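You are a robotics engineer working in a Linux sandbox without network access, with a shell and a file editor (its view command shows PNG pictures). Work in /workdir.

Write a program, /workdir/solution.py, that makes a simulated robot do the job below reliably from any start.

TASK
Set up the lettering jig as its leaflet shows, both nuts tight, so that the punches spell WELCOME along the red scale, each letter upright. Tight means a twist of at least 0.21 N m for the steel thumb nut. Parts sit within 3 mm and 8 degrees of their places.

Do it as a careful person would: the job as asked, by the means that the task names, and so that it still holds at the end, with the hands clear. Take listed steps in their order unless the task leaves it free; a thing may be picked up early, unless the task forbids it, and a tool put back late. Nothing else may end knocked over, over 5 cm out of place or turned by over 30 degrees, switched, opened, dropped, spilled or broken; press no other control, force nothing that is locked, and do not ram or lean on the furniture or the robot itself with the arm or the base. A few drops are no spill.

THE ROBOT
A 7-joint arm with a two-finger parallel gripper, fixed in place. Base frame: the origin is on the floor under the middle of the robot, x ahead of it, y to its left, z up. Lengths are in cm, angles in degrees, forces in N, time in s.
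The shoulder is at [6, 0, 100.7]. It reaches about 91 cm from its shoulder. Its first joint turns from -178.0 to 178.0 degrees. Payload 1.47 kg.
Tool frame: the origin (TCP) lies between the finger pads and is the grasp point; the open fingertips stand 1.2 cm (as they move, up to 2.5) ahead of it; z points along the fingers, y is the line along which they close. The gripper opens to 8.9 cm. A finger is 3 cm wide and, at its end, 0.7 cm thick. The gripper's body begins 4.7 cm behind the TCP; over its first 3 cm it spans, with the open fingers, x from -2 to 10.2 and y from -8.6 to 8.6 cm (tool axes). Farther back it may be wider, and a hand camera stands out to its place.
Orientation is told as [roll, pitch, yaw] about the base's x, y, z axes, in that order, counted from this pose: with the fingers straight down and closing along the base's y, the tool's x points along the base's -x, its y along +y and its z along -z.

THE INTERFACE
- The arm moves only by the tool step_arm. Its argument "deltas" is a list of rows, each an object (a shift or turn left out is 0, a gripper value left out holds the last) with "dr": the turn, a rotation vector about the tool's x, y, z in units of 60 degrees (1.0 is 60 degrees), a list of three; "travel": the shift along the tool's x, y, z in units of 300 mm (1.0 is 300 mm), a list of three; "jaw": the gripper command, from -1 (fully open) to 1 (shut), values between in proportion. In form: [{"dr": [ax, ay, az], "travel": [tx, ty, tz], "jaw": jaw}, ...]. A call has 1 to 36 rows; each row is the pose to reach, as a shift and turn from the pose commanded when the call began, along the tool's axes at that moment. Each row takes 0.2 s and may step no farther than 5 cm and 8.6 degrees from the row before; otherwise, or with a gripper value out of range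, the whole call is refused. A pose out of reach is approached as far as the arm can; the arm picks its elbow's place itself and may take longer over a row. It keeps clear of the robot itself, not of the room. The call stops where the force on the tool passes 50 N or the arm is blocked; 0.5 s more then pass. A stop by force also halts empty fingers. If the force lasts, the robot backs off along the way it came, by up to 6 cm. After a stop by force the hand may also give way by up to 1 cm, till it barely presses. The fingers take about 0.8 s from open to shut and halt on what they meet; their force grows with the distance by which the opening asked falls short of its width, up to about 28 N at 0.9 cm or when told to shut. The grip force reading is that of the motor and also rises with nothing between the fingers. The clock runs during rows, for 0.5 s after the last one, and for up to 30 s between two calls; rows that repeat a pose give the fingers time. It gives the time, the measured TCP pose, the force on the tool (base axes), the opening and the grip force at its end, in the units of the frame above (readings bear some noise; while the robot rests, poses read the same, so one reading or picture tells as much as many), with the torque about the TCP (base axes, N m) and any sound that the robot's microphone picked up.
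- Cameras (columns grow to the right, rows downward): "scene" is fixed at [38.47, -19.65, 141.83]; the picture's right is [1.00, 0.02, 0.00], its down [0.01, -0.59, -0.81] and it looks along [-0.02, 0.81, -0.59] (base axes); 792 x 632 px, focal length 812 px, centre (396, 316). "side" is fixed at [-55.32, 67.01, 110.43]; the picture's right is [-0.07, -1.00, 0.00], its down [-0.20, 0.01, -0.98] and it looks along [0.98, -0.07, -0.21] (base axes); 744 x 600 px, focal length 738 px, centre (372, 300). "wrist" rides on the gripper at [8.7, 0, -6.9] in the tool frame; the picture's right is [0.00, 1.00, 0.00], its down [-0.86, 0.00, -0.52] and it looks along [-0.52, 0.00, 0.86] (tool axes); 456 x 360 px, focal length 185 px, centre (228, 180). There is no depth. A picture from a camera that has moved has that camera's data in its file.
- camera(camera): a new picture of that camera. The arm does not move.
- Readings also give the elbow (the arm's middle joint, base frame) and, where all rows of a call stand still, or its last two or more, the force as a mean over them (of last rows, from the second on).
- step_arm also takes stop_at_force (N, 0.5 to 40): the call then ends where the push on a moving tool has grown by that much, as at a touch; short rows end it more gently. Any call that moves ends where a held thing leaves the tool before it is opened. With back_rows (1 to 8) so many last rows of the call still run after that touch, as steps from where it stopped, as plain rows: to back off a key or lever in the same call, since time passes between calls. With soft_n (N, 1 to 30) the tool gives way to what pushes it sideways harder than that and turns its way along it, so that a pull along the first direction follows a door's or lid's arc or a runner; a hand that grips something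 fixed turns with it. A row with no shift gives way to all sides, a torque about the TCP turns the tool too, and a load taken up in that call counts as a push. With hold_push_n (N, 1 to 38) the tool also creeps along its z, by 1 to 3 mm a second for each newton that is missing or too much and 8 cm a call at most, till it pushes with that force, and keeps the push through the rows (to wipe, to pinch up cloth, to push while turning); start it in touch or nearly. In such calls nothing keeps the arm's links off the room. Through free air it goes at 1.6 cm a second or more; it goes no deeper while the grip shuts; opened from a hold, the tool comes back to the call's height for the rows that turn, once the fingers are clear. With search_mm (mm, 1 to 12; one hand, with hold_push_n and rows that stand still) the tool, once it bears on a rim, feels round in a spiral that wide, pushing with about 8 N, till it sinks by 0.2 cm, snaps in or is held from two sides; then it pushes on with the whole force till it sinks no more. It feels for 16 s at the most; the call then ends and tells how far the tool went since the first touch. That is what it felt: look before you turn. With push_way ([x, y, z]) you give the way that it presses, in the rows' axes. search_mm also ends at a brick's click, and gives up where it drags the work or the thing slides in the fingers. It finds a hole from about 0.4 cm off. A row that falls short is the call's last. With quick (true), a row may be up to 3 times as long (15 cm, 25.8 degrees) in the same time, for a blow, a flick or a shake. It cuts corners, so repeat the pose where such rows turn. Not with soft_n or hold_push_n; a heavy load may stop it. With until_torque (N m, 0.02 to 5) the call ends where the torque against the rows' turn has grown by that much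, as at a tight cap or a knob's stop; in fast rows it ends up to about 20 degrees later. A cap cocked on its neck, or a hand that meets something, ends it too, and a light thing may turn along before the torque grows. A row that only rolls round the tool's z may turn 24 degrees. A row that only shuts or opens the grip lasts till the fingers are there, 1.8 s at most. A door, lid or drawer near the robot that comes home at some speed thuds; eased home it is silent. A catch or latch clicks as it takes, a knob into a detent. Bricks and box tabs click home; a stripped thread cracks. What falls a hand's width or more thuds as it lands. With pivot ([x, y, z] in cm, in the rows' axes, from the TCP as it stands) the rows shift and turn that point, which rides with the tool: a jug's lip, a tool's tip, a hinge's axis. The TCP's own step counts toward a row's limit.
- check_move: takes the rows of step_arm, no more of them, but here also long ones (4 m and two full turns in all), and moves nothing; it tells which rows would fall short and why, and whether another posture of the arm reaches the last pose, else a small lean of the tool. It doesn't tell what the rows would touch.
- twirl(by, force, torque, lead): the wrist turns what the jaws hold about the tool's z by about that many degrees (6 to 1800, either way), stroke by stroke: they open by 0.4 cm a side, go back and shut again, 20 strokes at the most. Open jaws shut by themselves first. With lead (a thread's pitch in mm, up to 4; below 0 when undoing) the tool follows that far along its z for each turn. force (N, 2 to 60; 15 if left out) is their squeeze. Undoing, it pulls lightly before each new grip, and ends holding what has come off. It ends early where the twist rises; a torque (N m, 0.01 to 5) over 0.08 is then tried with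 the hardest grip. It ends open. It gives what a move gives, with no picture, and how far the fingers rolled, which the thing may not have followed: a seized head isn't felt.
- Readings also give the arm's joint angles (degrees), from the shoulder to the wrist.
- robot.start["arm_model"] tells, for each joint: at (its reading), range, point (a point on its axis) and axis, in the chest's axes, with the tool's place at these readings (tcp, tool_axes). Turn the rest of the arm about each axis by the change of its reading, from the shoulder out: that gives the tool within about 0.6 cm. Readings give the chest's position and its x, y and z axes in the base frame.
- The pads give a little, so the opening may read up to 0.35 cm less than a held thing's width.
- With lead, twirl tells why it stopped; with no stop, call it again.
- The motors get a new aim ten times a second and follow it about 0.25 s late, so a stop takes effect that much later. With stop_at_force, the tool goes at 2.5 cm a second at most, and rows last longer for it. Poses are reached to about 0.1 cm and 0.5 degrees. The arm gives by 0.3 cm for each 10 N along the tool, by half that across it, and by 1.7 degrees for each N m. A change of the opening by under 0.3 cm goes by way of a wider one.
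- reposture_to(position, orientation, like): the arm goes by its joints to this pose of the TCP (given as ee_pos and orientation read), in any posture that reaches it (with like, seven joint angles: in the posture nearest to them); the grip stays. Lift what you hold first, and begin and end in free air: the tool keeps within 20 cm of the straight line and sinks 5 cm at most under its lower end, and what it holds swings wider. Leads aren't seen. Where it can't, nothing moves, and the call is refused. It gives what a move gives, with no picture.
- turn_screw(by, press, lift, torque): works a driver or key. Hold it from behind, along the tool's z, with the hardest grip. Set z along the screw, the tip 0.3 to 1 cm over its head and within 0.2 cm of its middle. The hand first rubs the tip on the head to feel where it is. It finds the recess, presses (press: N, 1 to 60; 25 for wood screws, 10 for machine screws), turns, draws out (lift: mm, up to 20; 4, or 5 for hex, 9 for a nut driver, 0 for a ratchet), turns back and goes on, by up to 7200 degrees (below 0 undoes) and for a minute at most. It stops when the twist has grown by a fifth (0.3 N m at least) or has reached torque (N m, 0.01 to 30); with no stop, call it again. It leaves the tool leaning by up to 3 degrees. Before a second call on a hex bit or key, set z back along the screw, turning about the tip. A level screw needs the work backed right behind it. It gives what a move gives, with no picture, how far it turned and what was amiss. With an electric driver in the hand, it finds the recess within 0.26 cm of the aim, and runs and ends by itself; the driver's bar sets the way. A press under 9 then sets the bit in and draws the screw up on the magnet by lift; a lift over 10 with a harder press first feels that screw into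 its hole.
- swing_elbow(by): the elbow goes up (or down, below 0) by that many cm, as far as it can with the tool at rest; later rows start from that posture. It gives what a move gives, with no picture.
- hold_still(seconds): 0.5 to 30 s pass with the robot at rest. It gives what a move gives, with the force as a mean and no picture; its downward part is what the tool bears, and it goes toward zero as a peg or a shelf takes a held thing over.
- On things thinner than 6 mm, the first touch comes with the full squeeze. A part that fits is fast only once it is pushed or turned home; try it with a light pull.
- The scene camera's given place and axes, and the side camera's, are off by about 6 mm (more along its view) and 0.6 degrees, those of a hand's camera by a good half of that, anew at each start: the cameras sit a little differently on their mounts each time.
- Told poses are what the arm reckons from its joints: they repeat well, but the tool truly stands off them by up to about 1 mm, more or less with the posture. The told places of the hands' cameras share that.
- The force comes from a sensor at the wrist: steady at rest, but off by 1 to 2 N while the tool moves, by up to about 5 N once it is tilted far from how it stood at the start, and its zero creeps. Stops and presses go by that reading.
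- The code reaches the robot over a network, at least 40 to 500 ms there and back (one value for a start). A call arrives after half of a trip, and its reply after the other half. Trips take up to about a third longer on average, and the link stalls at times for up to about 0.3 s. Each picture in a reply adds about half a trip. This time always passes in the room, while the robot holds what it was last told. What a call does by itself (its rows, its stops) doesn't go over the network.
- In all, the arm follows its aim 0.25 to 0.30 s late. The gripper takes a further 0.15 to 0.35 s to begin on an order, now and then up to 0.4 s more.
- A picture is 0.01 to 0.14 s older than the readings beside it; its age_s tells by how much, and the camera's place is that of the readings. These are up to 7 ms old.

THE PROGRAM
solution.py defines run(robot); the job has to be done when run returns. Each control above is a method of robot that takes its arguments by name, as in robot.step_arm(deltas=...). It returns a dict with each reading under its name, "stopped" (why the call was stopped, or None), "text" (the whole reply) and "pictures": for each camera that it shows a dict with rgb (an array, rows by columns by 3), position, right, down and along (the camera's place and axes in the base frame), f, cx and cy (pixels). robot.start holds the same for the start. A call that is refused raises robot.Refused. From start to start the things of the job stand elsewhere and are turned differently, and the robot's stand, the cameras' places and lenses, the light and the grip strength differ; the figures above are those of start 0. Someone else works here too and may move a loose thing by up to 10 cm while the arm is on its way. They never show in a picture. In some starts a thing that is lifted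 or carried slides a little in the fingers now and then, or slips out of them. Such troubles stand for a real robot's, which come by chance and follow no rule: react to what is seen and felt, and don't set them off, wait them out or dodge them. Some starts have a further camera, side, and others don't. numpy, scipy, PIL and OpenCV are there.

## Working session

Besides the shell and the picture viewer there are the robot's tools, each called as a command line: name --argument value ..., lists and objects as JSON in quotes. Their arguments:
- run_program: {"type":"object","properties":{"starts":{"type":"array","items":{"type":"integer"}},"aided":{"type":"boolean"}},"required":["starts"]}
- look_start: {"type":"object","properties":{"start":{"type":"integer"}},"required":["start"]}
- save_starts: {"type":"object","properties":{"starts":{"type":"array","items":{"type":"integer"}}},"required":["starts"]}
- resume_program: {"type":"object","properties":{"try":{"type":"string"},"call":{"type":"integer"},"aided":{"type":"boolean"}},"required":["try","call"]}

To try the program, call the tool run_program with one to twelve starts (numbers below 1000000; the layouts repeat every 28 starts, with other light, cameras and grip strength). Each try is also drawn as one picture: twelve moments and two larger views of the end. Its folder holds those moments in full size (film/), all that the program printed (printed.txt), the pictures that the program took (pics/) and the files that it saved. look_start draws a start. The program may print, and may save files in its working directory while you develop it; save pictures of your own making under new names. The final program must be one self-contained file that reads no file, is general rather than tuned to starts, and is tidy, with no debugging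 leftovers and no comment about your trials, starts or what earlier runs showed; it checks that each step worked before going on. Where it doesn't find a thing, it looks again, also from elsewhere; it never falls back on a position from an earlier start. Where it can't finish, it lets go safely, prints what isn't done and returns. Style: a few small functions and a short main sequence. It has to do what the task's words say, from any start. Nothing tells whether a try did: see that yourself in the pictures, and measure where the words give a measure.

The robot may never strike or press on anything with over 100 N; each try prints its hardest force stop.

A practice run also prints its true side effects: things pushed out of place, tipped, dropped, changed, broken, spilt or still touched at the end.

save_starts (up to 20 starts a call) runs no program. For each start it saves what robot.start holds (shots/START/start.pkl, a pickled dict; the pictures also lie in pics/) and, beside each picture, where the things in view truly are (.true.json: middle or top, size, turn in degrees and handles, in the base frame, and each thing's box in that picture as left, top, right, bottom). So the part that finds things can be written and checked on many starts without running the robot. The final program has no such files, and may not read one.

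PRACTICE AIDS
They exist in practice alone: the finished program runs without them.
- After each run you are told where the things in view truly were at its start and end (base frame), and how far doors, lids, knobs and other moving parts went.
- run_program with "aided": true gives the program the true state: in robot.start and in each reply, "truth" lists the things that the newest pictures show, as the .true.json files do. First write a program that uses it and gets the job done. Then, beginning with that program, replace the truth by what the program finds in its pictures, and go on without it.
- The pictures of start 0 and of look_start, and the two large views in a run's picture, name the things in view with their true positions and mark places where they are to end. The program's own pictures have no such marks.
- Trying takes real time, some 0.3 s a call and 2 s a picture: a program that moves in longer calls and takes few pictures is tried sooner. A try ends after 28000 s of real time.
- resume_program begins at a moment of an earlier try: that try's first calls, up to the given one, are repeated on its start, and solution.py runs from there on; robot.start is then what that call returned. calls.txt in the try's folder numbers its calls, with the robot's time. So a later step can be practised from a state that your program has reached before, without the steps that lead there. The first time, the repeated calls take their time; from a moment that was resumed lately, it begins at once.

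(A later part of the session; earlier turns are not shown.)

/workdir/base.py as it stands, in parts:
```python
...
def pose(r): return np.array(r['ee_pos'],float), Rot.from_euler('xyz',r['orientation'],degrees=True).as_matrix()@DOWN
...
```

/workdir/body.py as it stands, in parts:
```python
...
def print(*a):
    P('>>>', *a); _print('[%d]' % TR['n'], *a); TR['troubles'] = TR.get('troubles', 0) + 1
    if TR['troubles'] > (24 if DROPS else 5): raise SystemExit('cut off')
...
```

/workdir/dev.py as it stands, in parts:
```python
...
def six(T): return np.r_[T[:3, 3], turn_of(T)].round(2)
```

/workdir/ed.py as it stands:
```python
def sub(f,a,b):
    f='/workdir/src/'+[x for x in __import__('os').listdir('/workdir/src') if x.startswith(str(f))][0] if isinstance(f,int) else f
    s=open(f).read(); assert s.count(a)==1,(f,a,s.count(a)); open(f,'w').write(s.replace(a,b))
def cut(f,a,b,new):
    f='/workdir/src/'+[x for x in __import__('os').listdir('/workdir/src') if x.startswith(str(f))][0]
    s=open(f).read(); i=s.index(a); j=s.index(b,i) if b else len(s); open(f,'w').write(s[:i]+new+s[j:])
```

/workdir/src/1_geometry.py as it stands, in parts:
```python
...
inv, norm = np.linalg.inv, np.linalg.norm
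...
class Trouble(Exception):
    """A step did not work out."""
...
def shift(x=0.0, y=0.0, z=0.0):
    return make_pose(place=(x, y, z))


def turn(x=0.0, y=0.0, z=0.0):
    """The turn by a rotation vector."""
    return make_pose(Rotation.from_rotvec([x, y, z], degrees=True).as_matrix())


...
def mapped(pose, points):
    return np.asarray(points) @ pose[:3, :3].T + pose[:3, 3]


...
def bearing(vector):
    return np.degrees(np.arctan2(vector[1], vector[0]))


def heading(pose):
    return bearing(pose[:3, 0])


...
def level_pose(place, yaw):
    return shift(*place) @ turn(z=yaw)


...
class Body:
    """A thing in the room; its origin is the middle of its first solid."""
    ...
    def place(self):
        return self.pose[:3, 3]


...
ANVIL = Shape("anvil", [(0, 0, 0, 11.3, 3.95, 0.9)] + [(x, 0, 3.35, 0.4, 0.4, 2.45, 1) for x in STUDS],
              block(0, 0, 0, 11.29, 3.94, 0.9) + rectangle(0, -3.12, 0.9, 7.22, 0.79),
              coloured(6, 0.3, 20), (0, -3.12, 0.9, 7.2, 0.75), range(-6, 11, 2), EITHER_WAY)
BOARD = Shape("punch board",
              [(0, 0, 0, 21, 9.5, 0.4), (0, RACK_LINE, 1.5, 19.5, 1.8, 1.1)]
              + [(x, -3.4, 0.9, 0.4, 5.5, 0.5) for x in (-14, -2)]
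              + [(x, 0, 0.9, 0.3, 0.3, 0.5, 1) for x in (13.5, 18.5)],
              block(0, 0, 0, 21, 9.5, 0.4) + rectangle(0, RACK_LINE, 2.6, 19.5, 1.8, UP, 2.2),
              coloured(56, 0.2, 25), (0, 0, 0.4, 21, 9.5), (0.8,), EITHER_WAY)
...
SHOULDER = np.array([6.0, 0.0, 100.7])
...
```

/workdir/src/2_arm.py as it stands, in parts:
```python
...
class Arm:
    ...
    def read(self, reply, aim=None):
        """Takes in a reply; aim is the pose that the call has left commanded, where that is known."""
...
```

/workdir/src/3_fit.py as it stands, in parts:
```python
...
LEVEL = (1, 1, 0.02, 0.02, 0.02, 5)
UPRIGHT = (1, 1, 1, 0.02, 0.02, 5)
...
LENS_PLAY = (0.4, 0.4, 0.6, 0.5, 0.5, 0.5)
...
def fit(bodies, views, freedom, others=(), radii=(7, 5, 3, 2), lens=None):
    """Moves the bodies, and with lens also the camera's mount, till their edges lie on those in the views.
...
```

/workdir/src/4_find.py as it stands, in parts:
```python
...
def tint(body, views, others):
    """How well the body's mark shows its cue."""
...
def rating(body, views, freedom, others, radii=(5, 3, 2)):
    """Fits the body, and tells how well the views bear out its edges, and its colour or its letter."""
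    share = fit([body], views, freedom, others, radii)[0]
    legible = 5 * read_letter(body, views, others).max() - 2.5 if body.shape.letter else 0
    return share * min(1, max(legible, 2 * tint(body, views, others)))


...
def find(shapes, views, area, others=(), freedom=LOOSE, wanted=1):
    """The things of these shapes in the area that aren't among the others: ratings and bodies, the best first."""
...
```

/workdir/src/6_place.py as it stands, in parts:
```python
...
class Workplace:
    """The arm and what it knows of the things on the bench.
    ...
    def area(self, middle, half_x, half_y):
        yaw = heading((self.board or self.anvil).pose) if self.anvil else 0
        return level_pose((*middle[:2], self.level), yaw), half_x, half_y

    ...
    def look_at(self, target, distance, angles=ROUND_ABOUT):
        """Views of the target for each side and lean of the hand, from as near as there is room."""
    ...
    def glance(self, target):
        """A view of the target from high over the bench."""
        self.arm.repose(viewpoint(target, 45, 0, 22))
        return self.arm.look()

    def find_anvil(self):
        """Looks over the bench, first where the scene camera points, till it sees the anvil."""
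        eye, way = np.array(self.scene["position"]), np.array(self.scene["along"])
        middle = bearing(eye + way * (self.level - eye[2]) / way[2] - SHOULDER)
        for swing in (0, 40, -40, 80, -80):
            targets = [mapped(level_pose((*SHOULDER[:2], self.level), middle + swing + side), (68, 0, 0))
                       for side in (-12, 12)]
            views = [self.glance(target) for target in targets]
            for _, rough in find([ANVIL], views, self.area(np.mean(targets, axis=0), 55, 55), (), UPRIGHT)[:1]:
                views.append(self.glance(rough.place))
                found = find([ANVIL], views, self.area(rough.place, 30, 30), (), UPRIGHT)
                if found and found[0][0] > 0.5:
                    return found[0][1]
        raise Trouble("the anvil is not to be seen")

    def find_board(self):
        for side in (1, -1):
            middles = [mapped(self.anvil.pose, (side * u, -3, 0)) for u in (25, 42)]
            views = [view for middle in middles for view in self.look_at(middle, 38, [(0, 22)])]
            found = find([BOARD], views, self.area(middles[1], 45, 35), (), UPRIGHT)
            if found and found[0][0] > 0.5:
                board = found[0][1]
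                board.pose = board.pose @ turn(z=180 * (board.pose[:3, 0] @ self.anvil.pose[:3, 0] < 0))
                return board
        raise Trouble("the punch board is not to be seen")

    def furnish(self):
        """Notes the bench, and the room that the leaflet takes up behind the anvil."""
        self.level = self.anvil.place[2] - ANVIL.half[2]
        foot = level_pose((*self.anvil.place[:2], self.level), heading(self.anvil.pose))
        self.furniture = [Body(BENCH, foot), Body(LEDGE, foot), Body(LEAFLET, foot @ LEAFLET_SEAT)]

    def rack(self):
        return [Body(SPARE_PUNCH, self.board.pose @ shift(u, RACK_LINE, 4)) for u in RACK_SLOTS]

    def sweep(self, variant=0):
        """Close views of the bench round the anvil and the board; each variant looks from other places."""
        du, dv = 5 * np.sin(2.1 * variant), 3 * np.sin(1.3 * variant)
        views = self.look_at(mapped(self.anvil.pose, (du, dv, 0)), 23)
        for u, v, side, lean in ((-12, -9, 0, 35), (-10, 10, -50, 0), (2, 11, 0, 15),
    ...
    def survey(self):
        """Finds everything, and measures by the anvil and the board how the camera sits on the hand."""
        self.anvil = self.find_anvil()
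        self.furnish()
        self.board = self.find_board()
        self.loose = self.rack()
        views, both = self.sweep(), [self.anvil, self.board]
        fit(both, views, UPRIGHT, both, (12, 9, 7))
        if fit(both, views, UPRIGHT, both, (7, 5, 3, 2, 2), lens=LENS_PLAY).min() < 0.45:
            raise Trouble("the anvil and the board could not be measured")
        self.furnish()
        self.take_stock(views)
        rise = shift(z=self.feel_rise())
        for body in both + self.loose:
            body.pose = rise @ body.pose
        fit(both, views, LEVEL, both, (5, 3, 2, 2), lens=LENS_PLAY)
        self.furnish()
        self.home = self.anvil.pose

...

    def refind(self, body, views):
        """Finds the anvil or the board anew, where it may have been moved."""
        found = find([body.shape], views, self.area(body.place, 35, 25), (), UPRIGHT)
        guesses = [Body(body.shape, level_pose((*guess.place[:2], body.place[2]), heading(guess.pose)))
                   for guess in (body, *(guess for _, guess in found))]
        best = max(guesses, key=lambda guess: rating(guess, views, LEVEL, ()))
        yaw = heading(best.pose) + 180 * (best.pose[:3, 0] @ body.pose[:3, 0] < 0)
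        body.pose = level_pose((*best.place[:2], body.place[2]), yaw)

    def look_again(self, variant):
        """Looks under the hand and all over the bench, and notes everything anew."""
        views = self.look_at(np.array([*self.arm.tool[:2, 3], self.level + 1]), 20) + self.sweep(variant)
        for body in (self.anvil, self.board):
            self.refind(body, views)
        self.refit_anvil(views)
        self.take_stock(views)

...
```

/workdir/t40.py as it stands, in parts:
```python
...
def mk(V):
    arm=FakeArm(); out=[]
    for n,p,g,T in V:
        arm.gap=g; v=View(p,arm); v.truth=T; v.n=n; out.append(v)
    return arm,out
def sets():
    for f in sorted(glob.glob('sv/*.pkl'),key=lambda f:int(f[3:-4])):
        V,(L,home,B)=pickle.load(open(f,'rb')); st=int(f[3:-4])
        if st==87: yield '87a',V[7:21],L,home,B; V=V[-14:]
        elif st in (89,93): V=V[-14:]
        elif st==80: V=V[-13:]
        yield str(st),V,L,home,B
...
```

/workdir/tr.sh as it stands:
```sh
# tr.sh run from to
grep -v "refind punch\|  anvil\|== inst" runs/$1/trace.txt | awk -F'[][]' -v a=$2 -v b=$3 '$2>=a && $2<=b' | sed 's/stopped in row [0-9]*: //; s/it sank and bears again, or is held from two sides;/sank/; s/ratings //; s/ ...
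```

```bash
cd /workdir; cat > t42.py <<'E'
from t40 import *
import time
only=sys.argv[1:]
for st,V,L,home,B in sets():
    if only and st not in only: continue
    t0=time.time()
    arm,vs=mk(V); gl,bv,sw=vs[:-11],vs[-11:-9],vs[-9:]
    w=Workplace.__new__(Workplace); w.arm=arm; w.anvil=w.board=None; w.level=74.2
    views=gl+sw[:3]
    fa=find([ANVIL],views,w.area(home[:3,3],30,30),(),UPRIGHT,wanted=2)
    res=[]
    for s,a in fa:
      for d in [(0,0),(.6,0),(-.6,0),(0,.6),(0,-.6)]:
        arm.lens_error=shift(*d); b=Body(ANVIL,a.pose)
        sh=fit([b],views,UPRIGHT,[b],(12,9,7,5,3,2),lens=LENS_PLAY)[0]
        res.append((sh,b,arm.lens_error))
    sh,w.anvil,arm.lens_error=max(res,key=lambda r:r[0]); w.level=w.anvil.place[2]-0.9; L1=arm.lens_error
    fb=find([BOARD],bv,w.area(mapped(w.anvil.pose,(42,-3,0)),45,35),(),UPRIGHT)
    b=fb[0][1]; flip=b.pose[:3,0]@w.anvil.pose[:3,0]<0
    b.pose=b.pose@turn(z=180*flip); p0=b.pose
    both=[w.anvil,b]
    fit([b],sw,UPRIGHT,both,(12,9,7))
    s2=fit(both,sw,UPRIGHT,both,(7,5,3,2,2),lens=LENS_PLAY)
    print(st,[round(float(s),2) for s,_ in fa],np.array([r[0] for r in res]),six(inv(L)@L1),'board %.2f'%fb[0][0],flip,s2,six(inv(L)@arm.lens_error),six(inv(B)@b.pose)[[0,1,2,5]],'%.0fs'%(time.time()-t0),flush=True)
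E
time python3 t42.py | sed 's/  */ /g; s/\[ /[/g'
```

```text
0 [0.42] [0.82 0.81 0.82 0.82 0.82] [0.07 0.09 0.06 0.26 -0.09 -0.12] board 0.70 False [0.78 0.66] [0. 0.04 -0.04 0.04 -0. -0.01] [0.03 0. 0.06 0.06] 2s
1 [0.6, 0.35] [0.82 0.72 0.82 0.82 0.82 0.44 0.44 0.51 0.45 0.43] [0.02 0.13 -0.25 0.07 -0.02 -0.06] board 0.73 False [0.78 0.66] [0.04 0.08 -0.19 0.01 -0.05 0. ] [0.03 -0.04 0.2 0.05] 2s
2 [0.57, 0.36] [0.86 0.86 0.85 0.86 0.85 0.4 0.35 0.4 0.38 0.37] [-0.01 0.05 -0.03 0.1 -0.03 0.06] board 0.71 False [0.8 0.72] [0.01 0.06 -0.07 0.04 -0.03 -0.01] [0. -0.01 0.09 0.03] 2s
3 [0.5] [0.8 0.8 0.81 0.81 0.8 ] [-0.03 0.07 -0.11 0.07 -0.02 0.25] board 0.47 False [0.78 0.38] [-0.02 0.01 -0.11 -0.14 -0.01 0.12] [0.07 0.34 0.2 -1.8 ] 2s
4 [0.64, 0.39] [0.9 0.9 0.9 0.9 0.9 0.47 0.46 0.46 0.47 0.47] [0.08 -0.02 -0.17 -0.13 -0.12 -0.05] board 0.74 False [0.86 0.64] [0.02 0.03 -0.09 -0. -0.02 -0.01] [0.02 -0.02 0.09 0.03] 2s
6 [0.46] [0.74 0.74 0.73 0.73 0.75] [-0.01 0.06 -0.11 0.04 0.04 0.11] board 0.58 False [0.75 0.65] [0.02 0.06 -0.09 0.04 -0.03 -0.01] [0.06 -0.01 0.1 0.05] 2s
7 [0.59] [0.78 0.78 0.78 0.79 0.78] [0.01 0.13 -0.11 0.21 -0.02 -0.04] board 0.62 False [0.73 0.57] [0.01 0.16 -0.23 0.12 0.02 -0.01] [0.01 -0.03 0.24 0.06] 2s
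8 [0.68] [0.85 0.85 0.85 0.85 0.85] [-0.03 0.07 -0.1 0.01 0. 0.16] board 0.77 False [0.81 0.69] [0.02 0.06 -0.09 0.02 -0.03 -0.01] [0.03 -0. 0.1 0.09] 2s
10 [0.46, 0.44] [0.88 0.88 0.88 0.88 0.88 0.88 0.88 0.87 0.88 0.87] [-0.03 -0. -0.05 -0.04 0.14 -0.2 ] board 0.72 False [0.82 0.63] [0.04 0.05 -0.11 0.01 -0.07 -0.04] [0.06 -0.01 0.13 0.23] 2s
13 [0.55] [0.88 0.88 0.88 0.88 0.88] [-0.08 0.06 -0.03 0.09 0.12 0.11] board 0.77 False [0.83 0.74] [-0. 0.06 -0.06 0.04 -0.01 0.03] [0. -0.01 0.08 -0.02] 2s
14 [0.6, 0.36] [0.78 0.78 0.78 0.79 0.78 0.43 0.43 0.43 0.43 0.37] [-0.06 0.11 -0.2 0.05 0.04 0.37] board 0.73 False [0.76 0.65] [0.01 0.03 -0.05 -0.01 0. 0. ] [0.01 0. 0.06 -0.07] 2s
15 [0.67, 0.4] [0.84 0.85 0.84 0.84 0.84 0.84 0.76 0.84 0.84 0.84] [0. -0.05 0.06 0.05 -0.05 0.05] board 0.77 False [0.82 0.72] [0.01 0.04 -0.06 0.03 -0.03 -0.01] [0. -0.01 0.07 0.01] 2s
19 [0.45, 0.45] [0.44 0.51 0.83 0.46 0.54 0.78 0.76 0.79 0.79 0.78] [-0.1 0.14 -0.28 0.08 0.25 0.15] board 0.77 False [0.8 0.69] [0.04 0.11 -0.21 0.02 -0.05 -0.04] [0.03 -0.02 0.26 0.14] 2s
21 [0.56] [0.81 0.82 0.81 0.82 0.81] [0.03 0.14 -0.07 0.35 -0.07 -0.01] board 0.64 False [0.74 0.66] [-0.01 0.01 -0.03 0.05 0.03 0.01] [0.04 0.04 0.02 0.01] 2s
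22 [0.59, 0.31] [0.81 0.81 0.61 0.81 0.63 0.62 0.62 0.62 0.6 0.52] [0. 0.05 0.02 0.13 0. -0.06] board 0.73 False [0.78 0.66] [0.01 0.08 -0.12 0.03 -0.02 -0. ] [0.02 -0.03 0.13 0.01] 3s
24 [0.59] [0.81 0.67 0.81 0.81 0.81] [0.06 0.11 -0.36 -0.05 -0.04 -0.01] board 0.73 False [0.8 0.62] [0.05 0.1 -0.32 -0.04 -0. -0.02] [0.16 -0.09 0.34 0.08] 2s
25 [0.62, 0.33] [0.77 0.77 0.76 0.77 0.76 0.46 0.56 0.46 0.48 0.64] [-0.09 -0.1 -0.01 -0.25 0.19 0.2 ] board 0.66 False [0.7 0.64] [0.01 0.02 -0.04 0.02 -0.01 -0.02] [0.04 -0.02 0.05 0.03] 2s
26 [0.74] [0.84 0.84 0.84 0.84 0.83] [-0.05 0.1 -0.13 0.17 0.07 0.13] board 0.72 False [0.82 0.69] [0.01 0.03 -0.06 -0.01 0. 0.01] [0.03 -0.04 0.07 0.02] 2s
27 [0.68] [0.81 0.81 0.81 0.8 0.81] [-0.01 0.09 0.01 0.2 -0. -0.02] board 0.74 False [0.79 0.68] [0.01 0.05 -0.05 0.04 -0.03 0.01] [0.01 0. 0.07 -0. ] 2s
61 [0.65] [0.84 0.84 0.84 0.84 0.84] [-0.03 0.06 -0.11 0.06 0.06 0.11] board 0.77 False [0.84 0.68] [0. 0.02 -0.07 -0.03 0.02 0.01] [0.03 -0. 0.09 0.09] 2s
65 [0.58] [0.9 0.89 0.89 0.89 0.89] [0.05 0.13 -0.21 0.18 -0.01 -0.19] board 0.73 False [0.86 0.71] [0. 0.04 -0.08 0.02 -0. 0.01] [-0. -0. 0.08 0.01] 2s
67 [0.46, 0.38, 0.31] [0.79 0.79 0.79 0.79 0.79 0.47 0.79 0.41 0.78 0.42 0.42 0.4 0.42 0.42 0.42] [0.01 0.13 -0.05 0.22 -0.04 0.01] board 0.73 False [0.75 0.65] [0.02 0.1 -0.12 0.07 -0.05 0. ] [0.01 -0.03 0.14 0. ] 3s
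68 [0.48] [0.84 0.84 0.73 0.73 0.84] [0. 0.07 -0.27 -0.01 0.07 0.09] board 0.74 False [0.84 0.66] [0.01 0.06 -0.13 0.04 -0.01 -0.01] [0.03 0. 0.14 0.05] 2s
72 [0.57] [0.83 0.83 0.68 0.82 0.75] [0.02 0.08 -0.07 0.06 -0.07 0.01] board 0.77 False [0.76 0.65] [0.05 0.1 -0.16 0.03 -0.09 -0.03] [0.01 -0.03 0.18 0. ] 2s
73 [0.64] [0.82 0.82 0.81 0.82 0.82] [-0.09 -0.04 0.05 0.03 0.27 -0.04] board 0.74 False [0.78 0.65] [-0.07 -0.11 0.15 -0.04 0.14 0.06] [-0.01 0.02 -0.17 -0.04] 2s
74 [0.61, 0.35] [0.79 0.78 0.81 0.79 0.75 0.53 0.45 0.83 0.43 0.65] [-0.01 0.01 -0.23 -0.13 0.03 0.1 ] board 0.74 False [0.82 0.7 ] [0.03 0.08 -0.14 0.05 -0.04 -0.01] [0.04 -0.01 0.15 0.06] 2s
76 [0.47, 0.41] [0.86 0.86 0.85 0.86 0.85 0.8 0.69 0.82 0.52 0.83] [-0.04 0.08 -0.2 0.03 -0. 0.17] board 0.73 False [0.79 0.7 ] [0.03 0.09 -0.12 0.04 -0.06 -0.02] [0.05 -0.02 0.13 -0.01] 2s
79 [0.58] [0.77 0.77 0.77 0.76 0.77] [0.01 0.03 -0.22 -0.09 0.06 0.11] board 0.69 False [0.77 0.69] [0.02 0.04 -0.08 0. -0.02 -0. ] [0.01 -0.01 0.08 0. ] 2s
80 [0.66] [0.79 0.79 0.79 0.79 0.78] [-0.03 0.02 0.08 0.11 0.07 0.05] board 0.66 False [0.69 0.64] [-0. 0.02 -0.01 0.02 -0.01 0. ] [-0. -0. 0.01 0.01] 2s
84 [0.48, 0.35, 0.34] [0.83 0.83 0.82 0.82 0.83 0.73 0.73 0.84 0.73 0.82 0.44 0.43 0.45 0.43 0.47] [0.01 0.04 -0.22 -0.07 0.1 -0.16] board 0.76 False [0.8 0.7] [0.02 0.12 -0.18 0.06 -0.02 -0.03] [0.04 -0.01 0.2 0.12] 3s
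87a [0.6, 0.42] [0.83 0.75 0.84 0.73 0.83 0.77 0.77 0.77 0.82 0.77] [0.02 0.04 -0.15 -0.02 -0.02 -0.16] board 0.65 False [0.8 0.6] [0.02 0.03 -0.11 -0.03 -0. -0.05] [0.01 -0.02 0.09 0.09] 3s
87 [0.6, 0.4] [0.84 0.75 0.85 0.76 0.77 0.78 0.78 0.78 0.78 0.78] [0.02 0.09 -0.22 0.02 -0. -0.22] board 0.59 True [0.8 0.58] [0.02 0.05 -0.13 0. -0.02 -0.01] [0.02 -0.02 0.12 0.1 ] 3s
89 [0.58] [0.82 0.82 0.81 0.82 0.82] [0.01 0.14 -0.08 0.22 -0.09 -0.02] board 0.75 False [0.82 0.66] [0. 0.03 -0.07 -0.01 0.01 0.01] [0.02 -0. 0.07 0.03] 2s
91 [0.42] [0.86 0.87 0.71 0.87 0.7 ] [0.21 1.22 0.13 0.3 0.4 0.31] board 0.66 False [0.86 0.64] [0.25 1.21 0.03 0.19 0.29 0.45] [0.85 -1.05 0.12 -0.64] 2s
93 [0.42, 0.4] [0.84 0.85 0.84 0.64 0.84 0.85 0.85 0.84 0.84 0.84] [0.01 0.13 -0.16 0.21 -0.01 0. ] board 0.76 False [0.8 0.7] [0.02 0.04 -0.08 0.02 -0.03 -0. ] [0.01 0. 0.08 0.14] 3s
97 [0.45, 0.45] [0.82 0.82 0.82 0.82 0.82 0.72 0.72 0.82 0.74 0.82] [-0.1 0.06 -0.07 0.06 0.17 0.17] board 0.76 False [0.81 0.72] [0.01 0.09 -0.12 0.05 -0.03 0.01] [0.02 -0.01 0.14 0. ] 3s
102 [0.57] [0.8 0.8 0.8 0.8 0.8] [0.06 0.06 0.02 0.11 -0.14 -0.01] board 0.67 False [0.73 0.65] [0.01 0.02 -0.03 0.01 -0.02 0. ] [0.04 -0.01 0.04 0.01] 2s
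103 [0.68, 0.4] [0.91 0.91 0.92 0.91 0.91 0.65 0.86 0.72 0.75 0.65] [-0.08 -0.06 0.07 -0.02 0.11 0.08] board 0.80 False [0.8 0.75] [0. 0.01 -0.01 -0. -0. 0. ] [0.03 -0.04 0.02 -0.05] 2s
106 [0.58] [0.8 0.8 0.79 0.8 0.79] [0.03 0.09 0. 0.18 -0.05 0.02] board 0.70 False [0.73 0.66] [-0. 0.07 -0.12 0.02 -0.01 -0. ] [0.02 -0.02 0.14 0.08] 2s
111 [0.58, 0.37] [0.83 0.83 0.84 0.84 0.84 0.37 0.37 0.37 0.37 0.41] [0.05 0.05 -0.03 0.1 -0.12 -0.1 ] board 0.75 False [0.8 0.64] [0.02 0.04 -0.09 0. -0.02 -0.02] [0.01 -0.02 0.11 0.12] 3s
real	1m35.537s
user	1m35.479s
sys	0m0.138s
```

```bash
cd /workdir; python3 - <<'E'
from ed import *
cut(6,'    def find_anvil(self):','    def furnish(self):','''    def find_anvil(self):
        """Looks over the bench, first where the scene camera points, till it has measured the anvil."""
        eye, way = np.array(self.scene["position"]), np.array(self.scene["along"])
        middle = bearing(eye + way * (self.level - eye[2]) / way[2] - SHOULDER)
        for swing in (0, 40, -40, 80, -80):
            targets = [mapped(level_pose((*SHOULDER[:2], self.level), middle + swing + side), (68, 0, 0))
                       for side in (-12, 12)]
            views = [self.glance(target) for target in targets]
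            for _, self.anvil in find([ANVIL], views, self.area(np.mean(targets, axis=0), 55, 55), (), UPRIGHT)[:1]:
                views.append(self.glance(self.anvil.place))
                if self.calibrate(views) and self.calibrate(views + self.look_at(self.anvil.place, 28)):
                    return
        raise Trouble("the anvil is not to be seen")

    def calibrate(self, views):
        """Fits the anvil and the camera's place on the hand together; tells whether the views bear them out."""
        found = find([ANVIL], views, self.area(self.anvil.place, 30, 30), (), UPRIGHT, wanted=2)
        results = [(0.6, None, np.eye(4))]
        for guess, offset in itertools.product([self.anvil, *(guess for _, guess in found)],
                                               ((0, 0), (0.6, 0), (-0.6, 0), (0, 0.6), (0, -0.6))):
            anvil, self.arm.lens_error = Body(ANVIL, guess.pose), shift(*offset)
            share = fit([anvil], views, UPRIGHT, [anvil], (12, 9, 7, 5, 3, 2), lens=LENS_PLAY)[0]
            results.append((share * min(1, 2 * tint(anvil, views, ())), anvil, self.arm.lens_error))
        _, self.anvil, self.arm.lens_error = max(results, key=lambda result: result[0])
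        if self.anvil:
            self.furnish()
        return bool(self.anvil)

    def find_board(self):
        """Looks for the board on either side of the anvil, which it faces the same way as."""
        for side in (1, -1):
            middles = [mapped(self.anvil.pose, (side * u, -3, 0)) for u in (25, 42)]
            views = [view for middle in middles for view in self.look_at(middle, 38, [(0, 22)])]
            board = Body(BOARD, level_pose((*middles[1][:2], self.level + BOARD.half[2]), heading(self.anvil.pose)))
            if self.refind(board, views) > 0.45:
                return board
        raise Trouble("the punch board is not to be seen")

''')
cut(6,'        self.anvil = self.find_anvil()','        self.furnish()\n        self.take_stock','''        self.find_anvil()
        self.board = self.find_board()
        self.loose = self.rack()
        views, both = self.sweep(), [self.anvil, self.board]
        self.refind(self.board, views)
        if fit(both, views, UPRIGHT, both, (7, 5, 3, 2, 2), lens=LENS_PLAY).min() < 0.45:
            raise Trouble("the anvil and the board could not be measured")
''')
cut(6,'    def refind(self, body, views):','    def look_again','''    def refind(self, body, views):
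        """Finds the anvil or the board anew, where it may have been moved; gives its rating."""
        found, rated = find([body.shape], views, self.area(body.place, 40, 30), (), UPRIGHT), []
        for rough, spin, step in itertools.product((body, *(rough for _, rough in found)), (0, -2, 2), (0, -0.7, 0.7)):
            yaw = heading(rough.pose) + spin + 180 * (rough.pose[:3, 0] @ body.pose[:3, 0] < 0)
            guess = Body(body.shape, level_pose((*rough.place[:2], body.place[2]), yaw) @ shift(y=step))
            rated.append((rating(guess, views, LEVEL, ()), guess))
        score, best = max(rated, key=lambda pair: pair[0])
        body.pose = level_pose((*best.place[:2], body.place[2]), heading(best.pose))
        return score

''')
E
cat > t43.py <<'E'
from t40 import *
import time
only=sys.argv[1:]
for st,V,L,home,B in sets():
    if only and st not in only: continue
    t0=time.time()
    arm,vs=mk(V); gl,bv,sw=vs[:-11],vs[-11:-9],vs[-9:]
    w=Workplace.__new__(Workplace); w.arm=arm; w.anvil=w.board=None; w.level=74.2
    w.anvil=find([ANVIL],gl[:2],w.area(home[:3,3],55,55),(),UPRIGHT)[0][1]
    a=w.calibrate(gl); e1=six(inv(home)@w.anvil.pose)[:3]; s1=rating(w.anvil,gl,LEVEL,[w.anvil])
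    b=w.calibrate(gl+sw[:3]); e2=six(inv(home)@w.anvil.pose)[:3]
    w.board=Body(BOARD, level_pose((*mapped(w.anvil.pose,(42,-3,0))[:2], w.level + BOARD.half[2]), heading(w.anvil.pose)))
    r1=w.refind(w.board,bv); e3=six(inv(B)@w.board.pose)[[0,1,5]]; r2=w.refind(w.board,sw)
    both=[w.anvil,w.board]
    s2=fit(both,sw,UPRIGHT,both,(7,5,3,2,2),lens=LENS_PLAY)
    print(st,a,'%.2f'%s1,e1,b,e2,'board %.2f %.2f'%(r1,r2),e3,s2,six(inv(L)@arm.lens_error),six(inv(B)@w.board.pose)[[0,1,2,5]],'%.0fs'%(time.time()-t0),flush=True)
E
time python3 t43.py | sed 's/  */ /g; s/\[ /[/g'
```

```text
0 True 0.86 [-0.13 0.5 -0.47] True [-0.02 0.03 -0.08] board 0.70 0.62 [-0.02 0.02 -0.07] [0.78 0.66] [0. 0.04 -0.04 0.04 -0. -0.01] [0.03 0. 0.05 0.07] 9s
1 True 0.83 [-0.2 0.47 -0.52] True [0.06 -0.03 0.1 ] board 0.73 0.65 [0.03 -0.05 0.08] [0.77 0.66] [0.04 0.08 -0.19 0.01 -0.05 0. ] [0.03 -0.04 0.19 0.05] 9s
2 True 0.86 [-0.08 -0.1 0.52] True [-0. 0. 0.01] board 0.71 0.73 [-0.06 0. -0.1 ] [0.8 0.72] [0.01 0.06 -0.07 0.04 -0.03 -0.01] [0. -0.01 0.08 0.04] 9s
3 True 0.83 [-0.52 0.17 -0.49] True [0.03 0.01 0.02] board 0.66 0.60 [0.01 -0.12 -0.27] [0.81 0.61] [0.02 0.06 -0.11 0.02 -0.03 -0.01] [0.01 -0.02 0.11 -0.06] 9s
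4 True 0.85 [-0.3 -0.03 -0.09] True [-0.02 0. 0.06] board 0.74 0.63 [0.01 -0.12 -0.03] [0.86 0.64] [0.02 0.03 -0.08 0.01 -0.03 -0.01] [0.02 -0.02 0.09 0.04] 9s
6 True 0.80 [3.11 0.64 4.42] True [0.02 -0. 0.06] board 0.60 0.61 [0.06 0.09 -0.05] [0.74 0.64] [0.02 0.07 -0.09 0.05 -0.04 -0.01] [0.06 -0.01 0.1 0.05] 9s
7 True 0.81 [0.02 0.35 -0.16] True [-0.03 0.02 -0.09] board 0.60 0.55 [0.03 -0.17 0.67] [0.72 0.58] [0. 0.15 -0.22 0.11 0.02 -0.01] [0. -0.03 0.23 0.05] 9s
8 True 0.90 [-0.48 0.01 0.13] True [0.02 -0.01 0.09] board 0.77 0.66 [0.01 -0.07 -0.23] [0.81 0.69] [0.02 0.06 -0.09 0.03 -0.03 -0.01] [0.03 -0. 0.1 0.09] 9s
10 True 0.86 [-0.22 0.3 0.56] True [0.01 -0. 0. ] board 0.72 0.60 [0.03 -0.02 0.24] [0.82 0.63] [0.04 0.05 -0.11 0.01 -0.07 -0.04] [0.06 -0.01 0.13 0.24] 9s
13 True 0.93 [-0.36 0.15 -0.55] True [-0. 0.01 -0.02] board 0.78 0.75 [-0.02 -0.05 -0.31] [0.83 0.75] [0.01 0.04 -0.04 0.03 -0.01 0.01] [0. -0.01 0.06 0.01] 9s
14 True 0.85 [-0.94 0.1 -1.49] True [-0.02 -0.01 0.04] board 0.74 0.54 [0.08 -0.06 -0.48] [0.76 0.64] [0.01 0.03 -0.05 0.01 0. -0. ] [0.01 0. 0.06 -0.06] 8s
15 True 0.93 [-0.23 0.4 -0.86] True [-0.01 0.04 -0.13] board 0.77 0.72 [-0.02 0.06 -0.07] [0.83 0.72] [0.01 0.04 -0.05 0.03 -0.02 -0. ] [0. -0.01 0.07 0.01] 8s
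19 True 0.84 [0.25 0.69 0.65] True [0.03 0. 0.17] board 0.78 0.64 [0.08 -0.04 -0.11] [0.81 0.69] [0.04 0.11 -0.21 0.03 -0.05 -0.04] [0.03 -0.02 0.25 0.14] 8s
21 True 0.91 [-0.79 0.31 -1.81] True [-0.06 0.01 -0.03] board 0.65 0.62 [-0.02 0.08 -0.07] [0.74 0.65] [-0.01 0.01 -0.03 0.04 0.03 0.01] [0.03 0.04 0.03 0.03] 9s
22 True 0.82 [-0.93 0.26 -0. ] True [-0. 0.02 -0.04] board 0.73 0.65 [-0.04 -0. -0.13] [0.78 0.66] [0.01 0.08 -0.12 0.03 -0.02 -0. ] [0.02 -0.03 0.13 0.01] 8s
24 True 0.81 [0.33 0.67 0.01] True [0.1 -0.02 0.31] board 0.74 0.59 [0.14 -0.21 -0.05] [0.8 0.61] [0.05 0.1 -0.31 -0.03 -0. -0.02] [0.16 -0.09 0.34 0.08] 8s
25 True 0.88 [-0.33 0.28 0.26] True [-0.01 0.01 -0.08] board 0.66 0.62 [-0.01 -0.02 -0.24] [0.71 0.64] [0.01 0.02 -0.03 0.02 -0.01 -0.02] [0.04 -0.02 0.05 0.03] 9s
26 True 0.80 [-0.41 0.19 -0.79] True [0. 0.01 -0.03] board 0.71 0.67 [0.03 -0.02 -0.09] [0.82 0.69] [0.01 0.03 -0.06 -0.01 -0. 0.01] [0.03 -0.04 0.07 0.02] 9s
27 True 0.85 [0.11 0.12 0. ] True [-0.01 0.01 -0.04] board 0.75 0.68 [-0.02 0.05 -0.1 ] [0.79 0.68] [0.01 0.05 -0.05 0.03 -0.02 0.01] [0.01 0. 0.07 -0. ] 8s
61 True 0.81 [-0.21 0.13 -0.12] True [0.04 -0.01 0.07] board 0.77 0.65 [0.03 0. -0.01] [0.83 0.68] [0. 0.02 -0.07 -0.02 0.01 0.01] [0.03 -0. 0.08 0.09] 8s
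65 True 0.88 [-0.16 0.16 -0.56] True [-0. -0. 0.09] board 0.74 0.69 [0.02 0.08 0.18] [0.87 0.71] [0. 0.03 -0.08 0.01 0. 0.01] [-0. -0. 0.08 0.01] 9s
67 True 0.78 [-0.25 0.25 -0.01] True [0. 0.01 0.03] board 0.73 0.67 [-0.06 -0.03 -0.19] [0.76 0.65] [0.02 0.1 -0.11 0.07 -0.04 0. ] [0.01 -0.03 0.14 0. ] 8s
68 True 0.76 [-0.57 0.18 -1.19] True [0. 0.01 0.2 ] board 0.74 0.62 [0.03 -0.01 -0.11] [0.83 0.67] [0.01 0.07 -0.13 0.06 -0.01 -0.01] [0.03 0. 0.14 0.05] 8s
72 True 0.86 [-0.26 0.14 1.01] True [0. -0.01 0.05] board 0.77 0.64 [-0.03 -0.06 -0.29] [0.76 0.64] [0.05 0.1 -0.16 0.03 -0.09 -0.03] [0.01 -0.03 0.18 0. ] 9s
73 True 0.92 [0.01 0.45 -0.35] True [-0.01 0.01 -0.18] board 0.75 0.61 [0.01 0.11 0.07] [0.78 0.64] [-0.06 -0.1 0.15 -0.02 0.13 0.06] [-0.01 0.02 -0.17 -0.03] 9s
74 True 0.80 [-0.42 0.37 0.86] True [0.03 -0.01 0.08] board 0.74 0.70 [0.03 -0.08 -0.03] [0.82 0.7 ] [0.03 0.08 -0.13 0.05 -0.04 -0.01] [0.04 -0.01 0.15 0.07] 8s
76 True 0.92 [0.18 0.52 1.06] True [-0.05 0. 0.1 ] board 0.72 0.65 [0.08 -0.02 -0.13] [0.78 0.69] [0.03 0.09 -0.12 0.05 -0.06 -0.02] [0.05 -0.02 0.13 -0.01] 9s
79 True 0.87 [-0.86 0.28 -1.69] True [-0.01 0.01 0.02] board 0.68 0.67 [0.03 0.04 -0.16] [0.77 0.69] [0.02 0.04 -0.07 0.01 -0.02 -0.01] [0.01 -0.01 0.08 0. ] 8s
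80 True 0.81 [3.23 0.48 4.2 ] True [-0.02 0.02 -0.14] board 0.67 0.64 [-0.03 0. -0.17] [0.69 0.64] [0. 0.02 -0.01 0.03 -0.01 -0. ] [-0. -0. 0.02 0.01] 9s
84 True 0.84 [-0.4 0.37 -0.36] True [0.06 0.01 0.13] board 0.76 0.66 [0.06 -0.02 0.07] [0.8 0.7] [0.02 0.12 -0.18 0.07 -0.02 -0.03] [0.04 -0.01 0.19 0.12] 9s
87a True 0.85 [0.09 0.67 -0.1 ] True [0.04 -0.02 0.05] board 0.64 0.60 [0.01 -0.05 0.38] [0.8 0.6] [0.02 0.03 -0.11 -0.03 -0. -0.05] [0.01 -0.02 0.09 0.09] 10s
87 True 0.83 [0.6 0.99 0.92] True [0.04 -0.02 0.13] board 0.56 0.55 [0.01 0.06 -0.05] [0.8 0.58] [0.02 0.05 -0.13 0. -0.01 -0. ] [0.02 -0.01 0.12 0.09] 10s
89 True 0.80 [-0.35 0.04 0.08] True [0. 0. 0.04] board 0.77 0.62 [0. -0. 0.] [0.82 0.66] [0. 0.03 -0.06 -0. 0. 0. ] [0.02 -0. 0.07 0.04] 11s
91 True 0.88 [0.02 -0.7 0.22] True [0.85 -0.87 0.11] board 0.63 0.63 [0.81 -1.06 -0.58] [0.86 0.64] [0.25 1.21 0.03 0.2 0.29 0.44] [0.85 -1.05 0.12 -0.64] 10s
93 True 0.87 [-0.24 0.16 0.29] True [-0. 0.02 0.03] board 0.76 0.67 [0.01 0.05 -0.02] [0.8 0.7] [0.02 0.03 -0.08 0.02 -0.03 -0. ] [0.01 0. 0.08 0.15] 10s
97 True 0.79 [-0.34 0.18 0.86] True [0.02 0.02 0.03] board 0.76 0.71 [-0.01 -0.04 -0.21] [0.81 0.73] [0.01 0.09 -0.12 0.06 -0.03 0.01] [0.02 -0.01 0.14 0. ] 10s
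102 True 0.78 [1.63 -0.94 2.97] True [0. 0.02 -0.05] board 0.67 0.63 [-0.01 -0. -0.12] [0.73 0.65] [0.01 0.02 -0.02 0.01 -0.02 0. ] [0.04 -0.01 0.04 0.02] 11s
103 True 0.93 [-0.56 -0.06 -0.64] True [-0.01 0.04 -0.15] board 0.80 0.73 [0.03 -0.05 -0.15] [0.8 0.75] [0. 0.01 -0.01 0. -0.01 0. ] [0.03 -0.04 0.02 -0.04] 11s
106 True 0.81 [-0.21 0.09 0.01] True [0. 0.01 -0.01] board 0.71 0.64 [-0.04 -0.03 -0.19] [0.74 0.65] [-0. 0.08 -0.12 0.03 -0.01 -0. ] [0.02 -0.02 0.14 0.08] 11s
111 True 0.83 [-0.37 0.05 -0.44] True [0.02 -0. -0.01] board 0.73 0.63 [-0.05 -0.03 0.12] [0.79 0.64] [0.02 0.04 -0.09 0. -0.02 -0.02] [0.01 -0.02 0.1 0.12] 11s
real	6m5.687s
user	6m3.679s
sys	0m0.707s
```

```bash
cd /workdir; for s in 87 103; do echo == $s; grep -n "DROP\|>>>\|stock\|installed" runs/033_start$s/trace.txt | cut -c1-200 | tail -32; done
```

```text
== 87
9:[56] >>> Trouble: the punch board is not to be seen.
13:[70] >>> Trouble: the punch board is not to be seen.
17:[98] stock -CEELM-OW [('ate', -8.0, -6.6, 1.6, 2), ('bar', -11.2, -10.7, 0.9, 19), ('cer', 6.9, -2.1, 1.1, 1), ('cer', 3.3, 2.6, 1.2, 0), ('nut', -4.0, 2.5, 1.1, 2), ('nut', 17.3, -9.2, 1.1, 4)]
37:[147] == installed door plate
41:[159] DROP spacer [-27.5   1.3   8.1]
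42:[159] >>> Trouble: dropped.
46:[184] stock -CEELM-OW [('bar', -32.0, -10.9, 0.4, 1), ('cer', 3.3, 2.6, 1.2, 0), ('cer', -22.7, 1.1, 0.4, 2), ('nut', -4.0, 2.5, 1.1, 2), ('nut', 17.3, -9.2, 1.2, 7)]
56:[208] == installed spacer
66:[230] == installed spacer
70:[242] DROP guide bar [-35.4   2.8   8.4]
71:[242] >>> Trouble: dropped.
75:[267] stock -CEELM-OW [('bar', -34.1, -6.5, 0.4, 2), ('nut', -4.0, 2.5, 1.1, 2), ('nut', 17.3, -9.2, 1.2, 6)]
85:[291] == installed guide bar
89:[303] DROP thumb nut [-30.4   2.7   8.3]
90:[303] >>> Trouble: dropped.
94:[328] stock -CEELM-OW [('nut', -22.0, 1.1, 0.7, 22), ('nut', 17.3, -9.2, 1.1, 3)]
99:[340] DROP thumb nut [-40.4   2.3   7.8]
100:[340] >>> Trouble: dropped.
104:[365] stock -CEELM-OW [('nut', 17.2, -9.2, 1.4, 14), ('nut', -35.1, 1.8, 5.4, 12)]
114:[389] == installed thumb nut
125:[413] >>> Trouble: no thumb nut is to be seen.
129:[437] stock -CEELM-OW [('cer', -31.0, 5.7, 2.3, 69)]
130:[437] >>> Trouble: no thumb nut is to be seen.
134:[461] stock -CEELM-OW [('cer', -33.7, 5.7, 2.1, 72)]
135:[461] >>> Trouble: no thumb nut is to be seen.
139:[485] stock -CEELM-OW [('cer', -23.2, 2.1, 1.5, 36)]
140:[485] >>> Trouble: no thumb nut is to be seen.
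144:[509] stock -CEELM-OW [('nut', -37.5, 0.9, 6.5, 90)]
146:[515] >>> Trouble: no thumb nut is to be seen.
150:[539] stock -CEELM-OW [('nut', 6.3, 19.2, 5.2, 28)]
152:[545] >>> Trouble: no thumb nut is to be seen.
153:[545] >>> Not done, as it was tried six times: set the thumb nut; tighten a thumb nut; tighten a thumb nut; tighten a thumb nut; set the punch W; set the punch E; set the punch L; set the punch C;
== 103
16:[90] stock -CEELM-OW [('ate', -28.4, -1.9, 1.6, 6), ('bar', -0.1, -1.6, 2.2, 5), ('cer', 2.4, -13.3, 0.5, 0), ('cer', -10.4, 11.7, 0.4, 1), ('nut', -4.2, -12.3, 0.4, 1), ('nut', -12.4, -12.2, 0.4, 
26:[112] == installed door plate
30:[124] DROP spacer [-18.9  -9.7   4.4]
31:[124] >>> Trouble: dropped.
35:[149] stock -CEELM-OW [('bar', -0.2, -1.6, 2.1, 5), ('cer', -14.8, -10.2, 0.8, 34), ('cer', -10.4, 11.7, 0.4, 1), ('nut', -4.2, -12.4, 0.4, 7), ('nut', -12.4, -12.1, 0.3, 1)]
39:[161] DROP spacer [-36.1  -7.1   8.2]
40:[161] >>> Trouble: dropped.
44:[186] stock -CEELM-OW [('bar', -0.2, -1.6, 2.2, 5), ('cer', -35.6, -9.5, 0.4, 1), ('cer', -10.4, 11.7, 0.4, 1), ('nut', -12.4, -12.1, 0.4, 0), ('nut', -4.2, -12.3, 0.4, 1)]
54:[208] == installed spacer
64:[235] == installed spacer
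73:[258] == installed guide bar
77:[270] DROP thumb nut [-42.4  -5.7   8.5]
78:[270] >>> Trouble: dropped.
82:[295] stock -CEELM-OW [('nut', -4.2, -12.3, 0.4, 0), ('nut', -34.8, -12.9, 0.2, 17)]
86:[307] DROP thumb nut [-35.3  -6.8   7.6]
87:[307] >>> Trouble: dropped.
91:[332] stock -CEELM-OW [('nut', -32.1, -7.3, 0.3, 1), ('nut', -35.0, -13.0, 0.2, 11)]
101:[354] == installed thumb nut
105:[366] DROP thumb nut [-28.2  -0.8   7.6]
106:[366] >>> Trouble: dropped.
110:[391] stock -CEELM-OW [('nut', -29.0, -12.6, 0.3, 17)]
114:[403] DROP thumb nut [-25.9   3.2   8.5]
115:[403] >>> Trouble: dropped.
119:[428] stock -CEELM-OW [('nut', -22.2, -6.2, 0.8, 33)]
130:[458] >>> Trouble: no thumb nut is to be seen.
134:[482] stock -CEELM-OW [('cer', -28.9, 4.4, 3.6, 95)]
135:[482] >>> Trouble: no thumb nut is to be seen.
139:[506] stock -CEELM-OW [('cer', -26.9, 6.2, 2.1, 69)]
140:[506] >>> Trouble: no thumb nut is to be seen.
144:[530] stock -CEELM-OW [('nut', -26.3, 3.2, 5.4, 36)]
148:[542] >>> Trouble: no thumb nut is to be seen.
149:[542] >>> Not done, as it was tried six times: set the thumb nut; tighten a thumb nut; tighten a thumb nut; tighten a thumb nut; set the punch W; set the punch E; set the punch L; set the punch C;
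```

```bash
cd /workdir; sh tr.sh 033_start87 365 420 230; echo; sh tr.sh 033_start103 428 460 230
```

```text
[365] refind anvil [0.02 0.03 0 0. 0.03 -0.05] [np.float64(70.2), np.float64(63.3)] 
[365] stock -CEELM-OW [('nut', 17.2, -9.2, 1.4, 14), ('nut', -35.1, 1.8, 5.4, 12)]
[371] inspect thumb nut True [17.3 -9.2 1.2] 0.8 0.8 1 err[0.03 0.1 0.2 ] tilt 6/0 
[371] grip thumb nut cost 0.51 direct True open 4.1 lean 6 wrist -64 spare 14.3 hold [0. 0. 2.17]
[375] closed gap 2.79 off [0.06 -0.01 0.03] F [-0.5 0. 0.2] hover [0.69]
[378] load [-0.13 0.02 -0.33 -0.03 -5.12 0.01] err[-0.01 -0.19 -0.17] tilt 5/6
[381] search [-0.13 0.14 -0.89] z 83.68 sank 
[382] lower True drop 0.00 [-0.19 0.12 -0.11] [-0.1 0.04 -0.19] F [-1.1 0.1 0.2]
[389] inspect thumb nut True [-44.8 2.9 6.1] 0.84 0.84 1 err[0.02 0.08 0.03] tilt 7/0 in anvil [-9.5 0.02 5.67 0.07 8.01 -123.42]
[395] inspect thumb nut True [-35.1 1.7 5.4] 0.8 0.8 1 err[0 -0.01 0.08] tilt 8/180 in anvil [0.28 -1.16 4.92 -8.31 -1.07 -63.38]
[395] grip thumb nut cost 0.53 direct True open 4.1 lean 8 wrist -41 spare 4.5 hold [0 0. 2.17]
[399] closed gap 2.85 off [0 -0.04 -0.02] F [-0.5 -0.3 -0.3] hover [0.53]
[402] load [-0.04 0.03 0.05 -0.02 -0.32 0. ] err[0.02 0.02 0.04] tilt 1/172
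[405] search [-0.13 -0.01 -1.71] z 83.60 sank 
[406] lower True drop 0.00 [-0.05 0.02 -0.69] [0.02 0.3 -0.27] F [-0.2 -0.7 0.3]
[413] inspect thumb nut False [-25.9 2.8 6.1] 0.0 0.59 1255 err[0.14 0.03 0.76] tilt 0/180 in anvil [9.46 -0.02 5.6 0. 0. 104.63]
[413] >>> Trouble: no thumb nut is to be seen.

[428] refind anvil [1.28 -5.7 0 0. 0.02 28.13] [np.float64(70.0), np.float64(69.7)] 
[428] stock -CEELM-OW [('nut', -22.2, -6.2, 0.8, 33)]
[434] inspect thumb nut True [-22.2 -6.2 0.7] 0.64 0.64 1 err[0.11 0.07 -0.06] tilt 30/161 
[434] grip thumb nut cost 0.94 direct True open 4.1 lean 30 wrist 79 spare 9.1 hold [0. 0. 2.17]
[438] closed gap 2.65 off [-0.02 -0.01 -0.01] F [-0.5 1.8 0.3] hover [0.54]
[441] load [-0.07 -0.02 0.07 0.01 -0.19 0. ] err[-0.01 -0.11 -0.04] tilt 0/168
[444] search [0.06 -0.12 -1.72] z 83.52 sank 
[445] lower True drop 0.00 [0.1 -0.14 -0.76] [0.11 0.04 -0.08] F [-1.2 0.2 2.9]
[458] inspect spacer False [-39.3 -1.3 5.1] 0.2 0.64 2662 err[5.37 0.8 2.67] tilt 77/0 in anvil [-4.47 2.28 4.64 -18.27 -105.76 -135.55]
[458] >>> Trouble: no thumb nut is to be seen.
```

```bash
cd /workdir; for r in runs/029_* runs/030_* runs/031_* runs/032_*; do python3 - $r <<'E'
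import sys
L=open(sys.argv[1]+'/trace.txt').read().split('\n'); last='';out=[]
for l in L:
    if '] grip ' in l: last=l.split('grip ')[1].split(' cost')[0]
    if '>>> Trouble' in l: out.append(l.split(']')[0][1:]+':'+last+':'+l.split('Trouble: ')[1][:22])
if out: print(sys.argv[1][5:],out)
E
done
```

```text
029_start0 ['227:thumb nut:the thumb nut is not t', '284:thumb nut:the thumb nut is not t', '338:thumb nut:the thumb nut is not t', '377:thumb nut:the thumb nut is not t', '416:thumb nut:the thumb nut is not t', '455:thumb nut:the thumb nut is not t']
029_start13 ['127:spacer None:the fingers have no ro', '157:spacer None:the fingers have no ro', '187:spacer None:the fingers have no ro', '217:spacer None:the fingers have no ro', '247:spacer None:the fingers have no ro', '277:spacer None:the fingers have no ro']
029_start21 ['251:punch W:no punch W is to be se', '281:punch W:no punch W is to be se', '311:punch W:no punch W is to be se', '341:punch W:no punch W is to be se', '365:punch W:no punch W is to be se', '389:punch W:no punch W is to be se']
029_start22 ['63:door plate:the part slipped out o', '168:guide bar:the part slipped out o', '352:punch W:no punch W is to be se', '376:punch W:no punch W is to be se', '400:punch W:no punch W is to be se', '424:punch W:no punch W is to be se']
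029_start24 ['175:thumb nut:the thumb nut is no lo', '281:thumb nut:the thumb nut is not t', '320:thumb nut:the thumb nut is not t', '359:thumb nut:the thumb nut is not t', '521:punch W:the punch W does not g', '626:punch W:no punch W is to be se']
029_start26 ['149:thumb nut:no thumb nut is to be ', '173:thumb nut:no thumb nut is to be ', '197:thumb nut:no thumb nut is to be ', '318:punch W:no punch W is to be se', '342:punch W:no punch W is to be se', '366:punch W:no punch W is to be se']
029_start27 ['87:spacer:the part slipped out o', '217:thumb nut None:the fingers have no ro', '241:thumb nut None:no thumb nut is to be ', '271:thumb nut None:the fingers have no ro', '301:thumb nut None:the fingers have no ro', '331:thumb nut None:the fingers have no ro']
029_start3 ['149:thumb nut:the thumb nut is no lo', '203:thumb nut:the thumb nut is no lo', '235:thumb nut:the thumb nut is no lo', '267:thumb nut:the thumb nut is no lo', '303:thumb nut:the part slipped out o', '425:punch W:no punch W is to be se']
030_start0 ['312:punch E:the part slipped out o']
030_start10 ['204:thumb nut:the part slipped out o', '388:punch C:no punch O is to be se', '430:punch C:no punch O is to be se']
030_start24 ['345:thumb nut:the thumb nut does not', '518:thumb nut:the thumb nut does not', '622:thumb nut:no thumb nut is to be ', '694:thumb nut:the thumb nut is caugh']
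030_start4 ['72:door plate:the part slipped out o', '108:door plate:the fingers did not ge', '143:door plate:the part slipped out o', '174:door plate None:the fingers have no ro', '204:door plate None:the fingers have no ro', '234:door plate None:the fingers have no ro']
031_start1 ['138:thumb nut:the thumb nut is no lo']
031_start14 ['293:punch C:the part slipped out o']
031_start24 ['231:thumb nut:the thumb nut is not t', '268:thumb nut:the thumb nut is not t', '305:thumb nut:the thumb nut is not t', '342:thumb nut:the thumb nut is not t', '379:thumb nut:the thumb nut is not t', '416:thumb nut:the thumb nut is not t']
031_start25 ['137:guide bar:the part slipped out o']
031_start4 ['170:thumb nut:it found no way there;', '367:punch O:the part slipped out o']
031_start6 ['248:punch W:the part slipped out o']
031_start8 ['310:punch O:the part slipped out o']
032_start61 ['41:door plate:the part slipped out o', '122:spacer:the part slipped out o', '381:punch O:the part slipped out o']
032_start74 ['63:door plate:the part slipped out o', '218:guide bar:the part slipped out o', '375:guide bar:the door plate does no', '531:guide bar:the door plate does no', '687:guide bar:the door plate does no']
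032_start76 ['166:thumb nut:the thumb nut is no lo']
032_start80 ['12::the punch board is not']
```

```bash
cd /workdir; grep "DROP\|>>>" runs/033_start93/trace.txt | cut -c1-80 | tail -12; grep "DROP\|>>>" runs/033_start106/trace.txt | cut -c1-80 | tail -12;  grep -c DROP runs/033_*/trace.txt
```

```text
[287] DROP spacer [-14.2   2.2   5.2]
[287] >>> Trouble: dropped.
[371] DROP thumb nut [-44.6  -0.2   8. ]
[371] >>> Trouble: dropped.
[430] DROP thumb nut [-0.2  2.1  4.6]
[430] >>> Trouble: dropped.
[473] >>> Trouble: no thumb nut is to be seen.
[515] >>> Trouble: no thumb nut is to be seen.
[539] >>> Trouble: no thumb nut is to be seen.
[569] >>> Trouble: no thumb nut is to be seen.
[603] >>> Trouble: the fingers have no room at the thumb nut.
[603] >>> Not done, as it was tried six times: set the thumb nut; tighten a thum
[185] DROP spacer [ 0.4 -3.6  4.4]
[185] >>> Trouble: dropped.
[222] DROP spacer [-3.7 -0.4  5.3]
[222] >>> Trouble: dropped.
[365] DROP thumb nut [-18.1   1.1   7.6]
[365] >>> Trouble: dropped.
[390] >>> Trouble: no thumb nut is to be seen.
[426] >>> Trouble: no thumb nut is to be seen.
[456] >>> Trouble: no thumb nut is to be seen.
[480] >>> Trouble: no thumb nut is to be seen.
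[504] >>> Trouble: no thumb nut is to be seen.
[504] >>> Not done, as it was tried six times: set the thumb nut; tighten a thum
runs/033_start102/trace.txt:8
runs/033_start103/trace.txt:7
runs/033_start106/trace.txt:4
runs/033_start111/trace.txt:2
runs/033_start84/trace.txt:5
runs/033_start87/trace.txt:4
runs/033_start89/trace.txt:2
runs/033_start91/trace.txt:0
runs/033_start93/trace.txt:6
runs/033_start97/trace.txt:2
```

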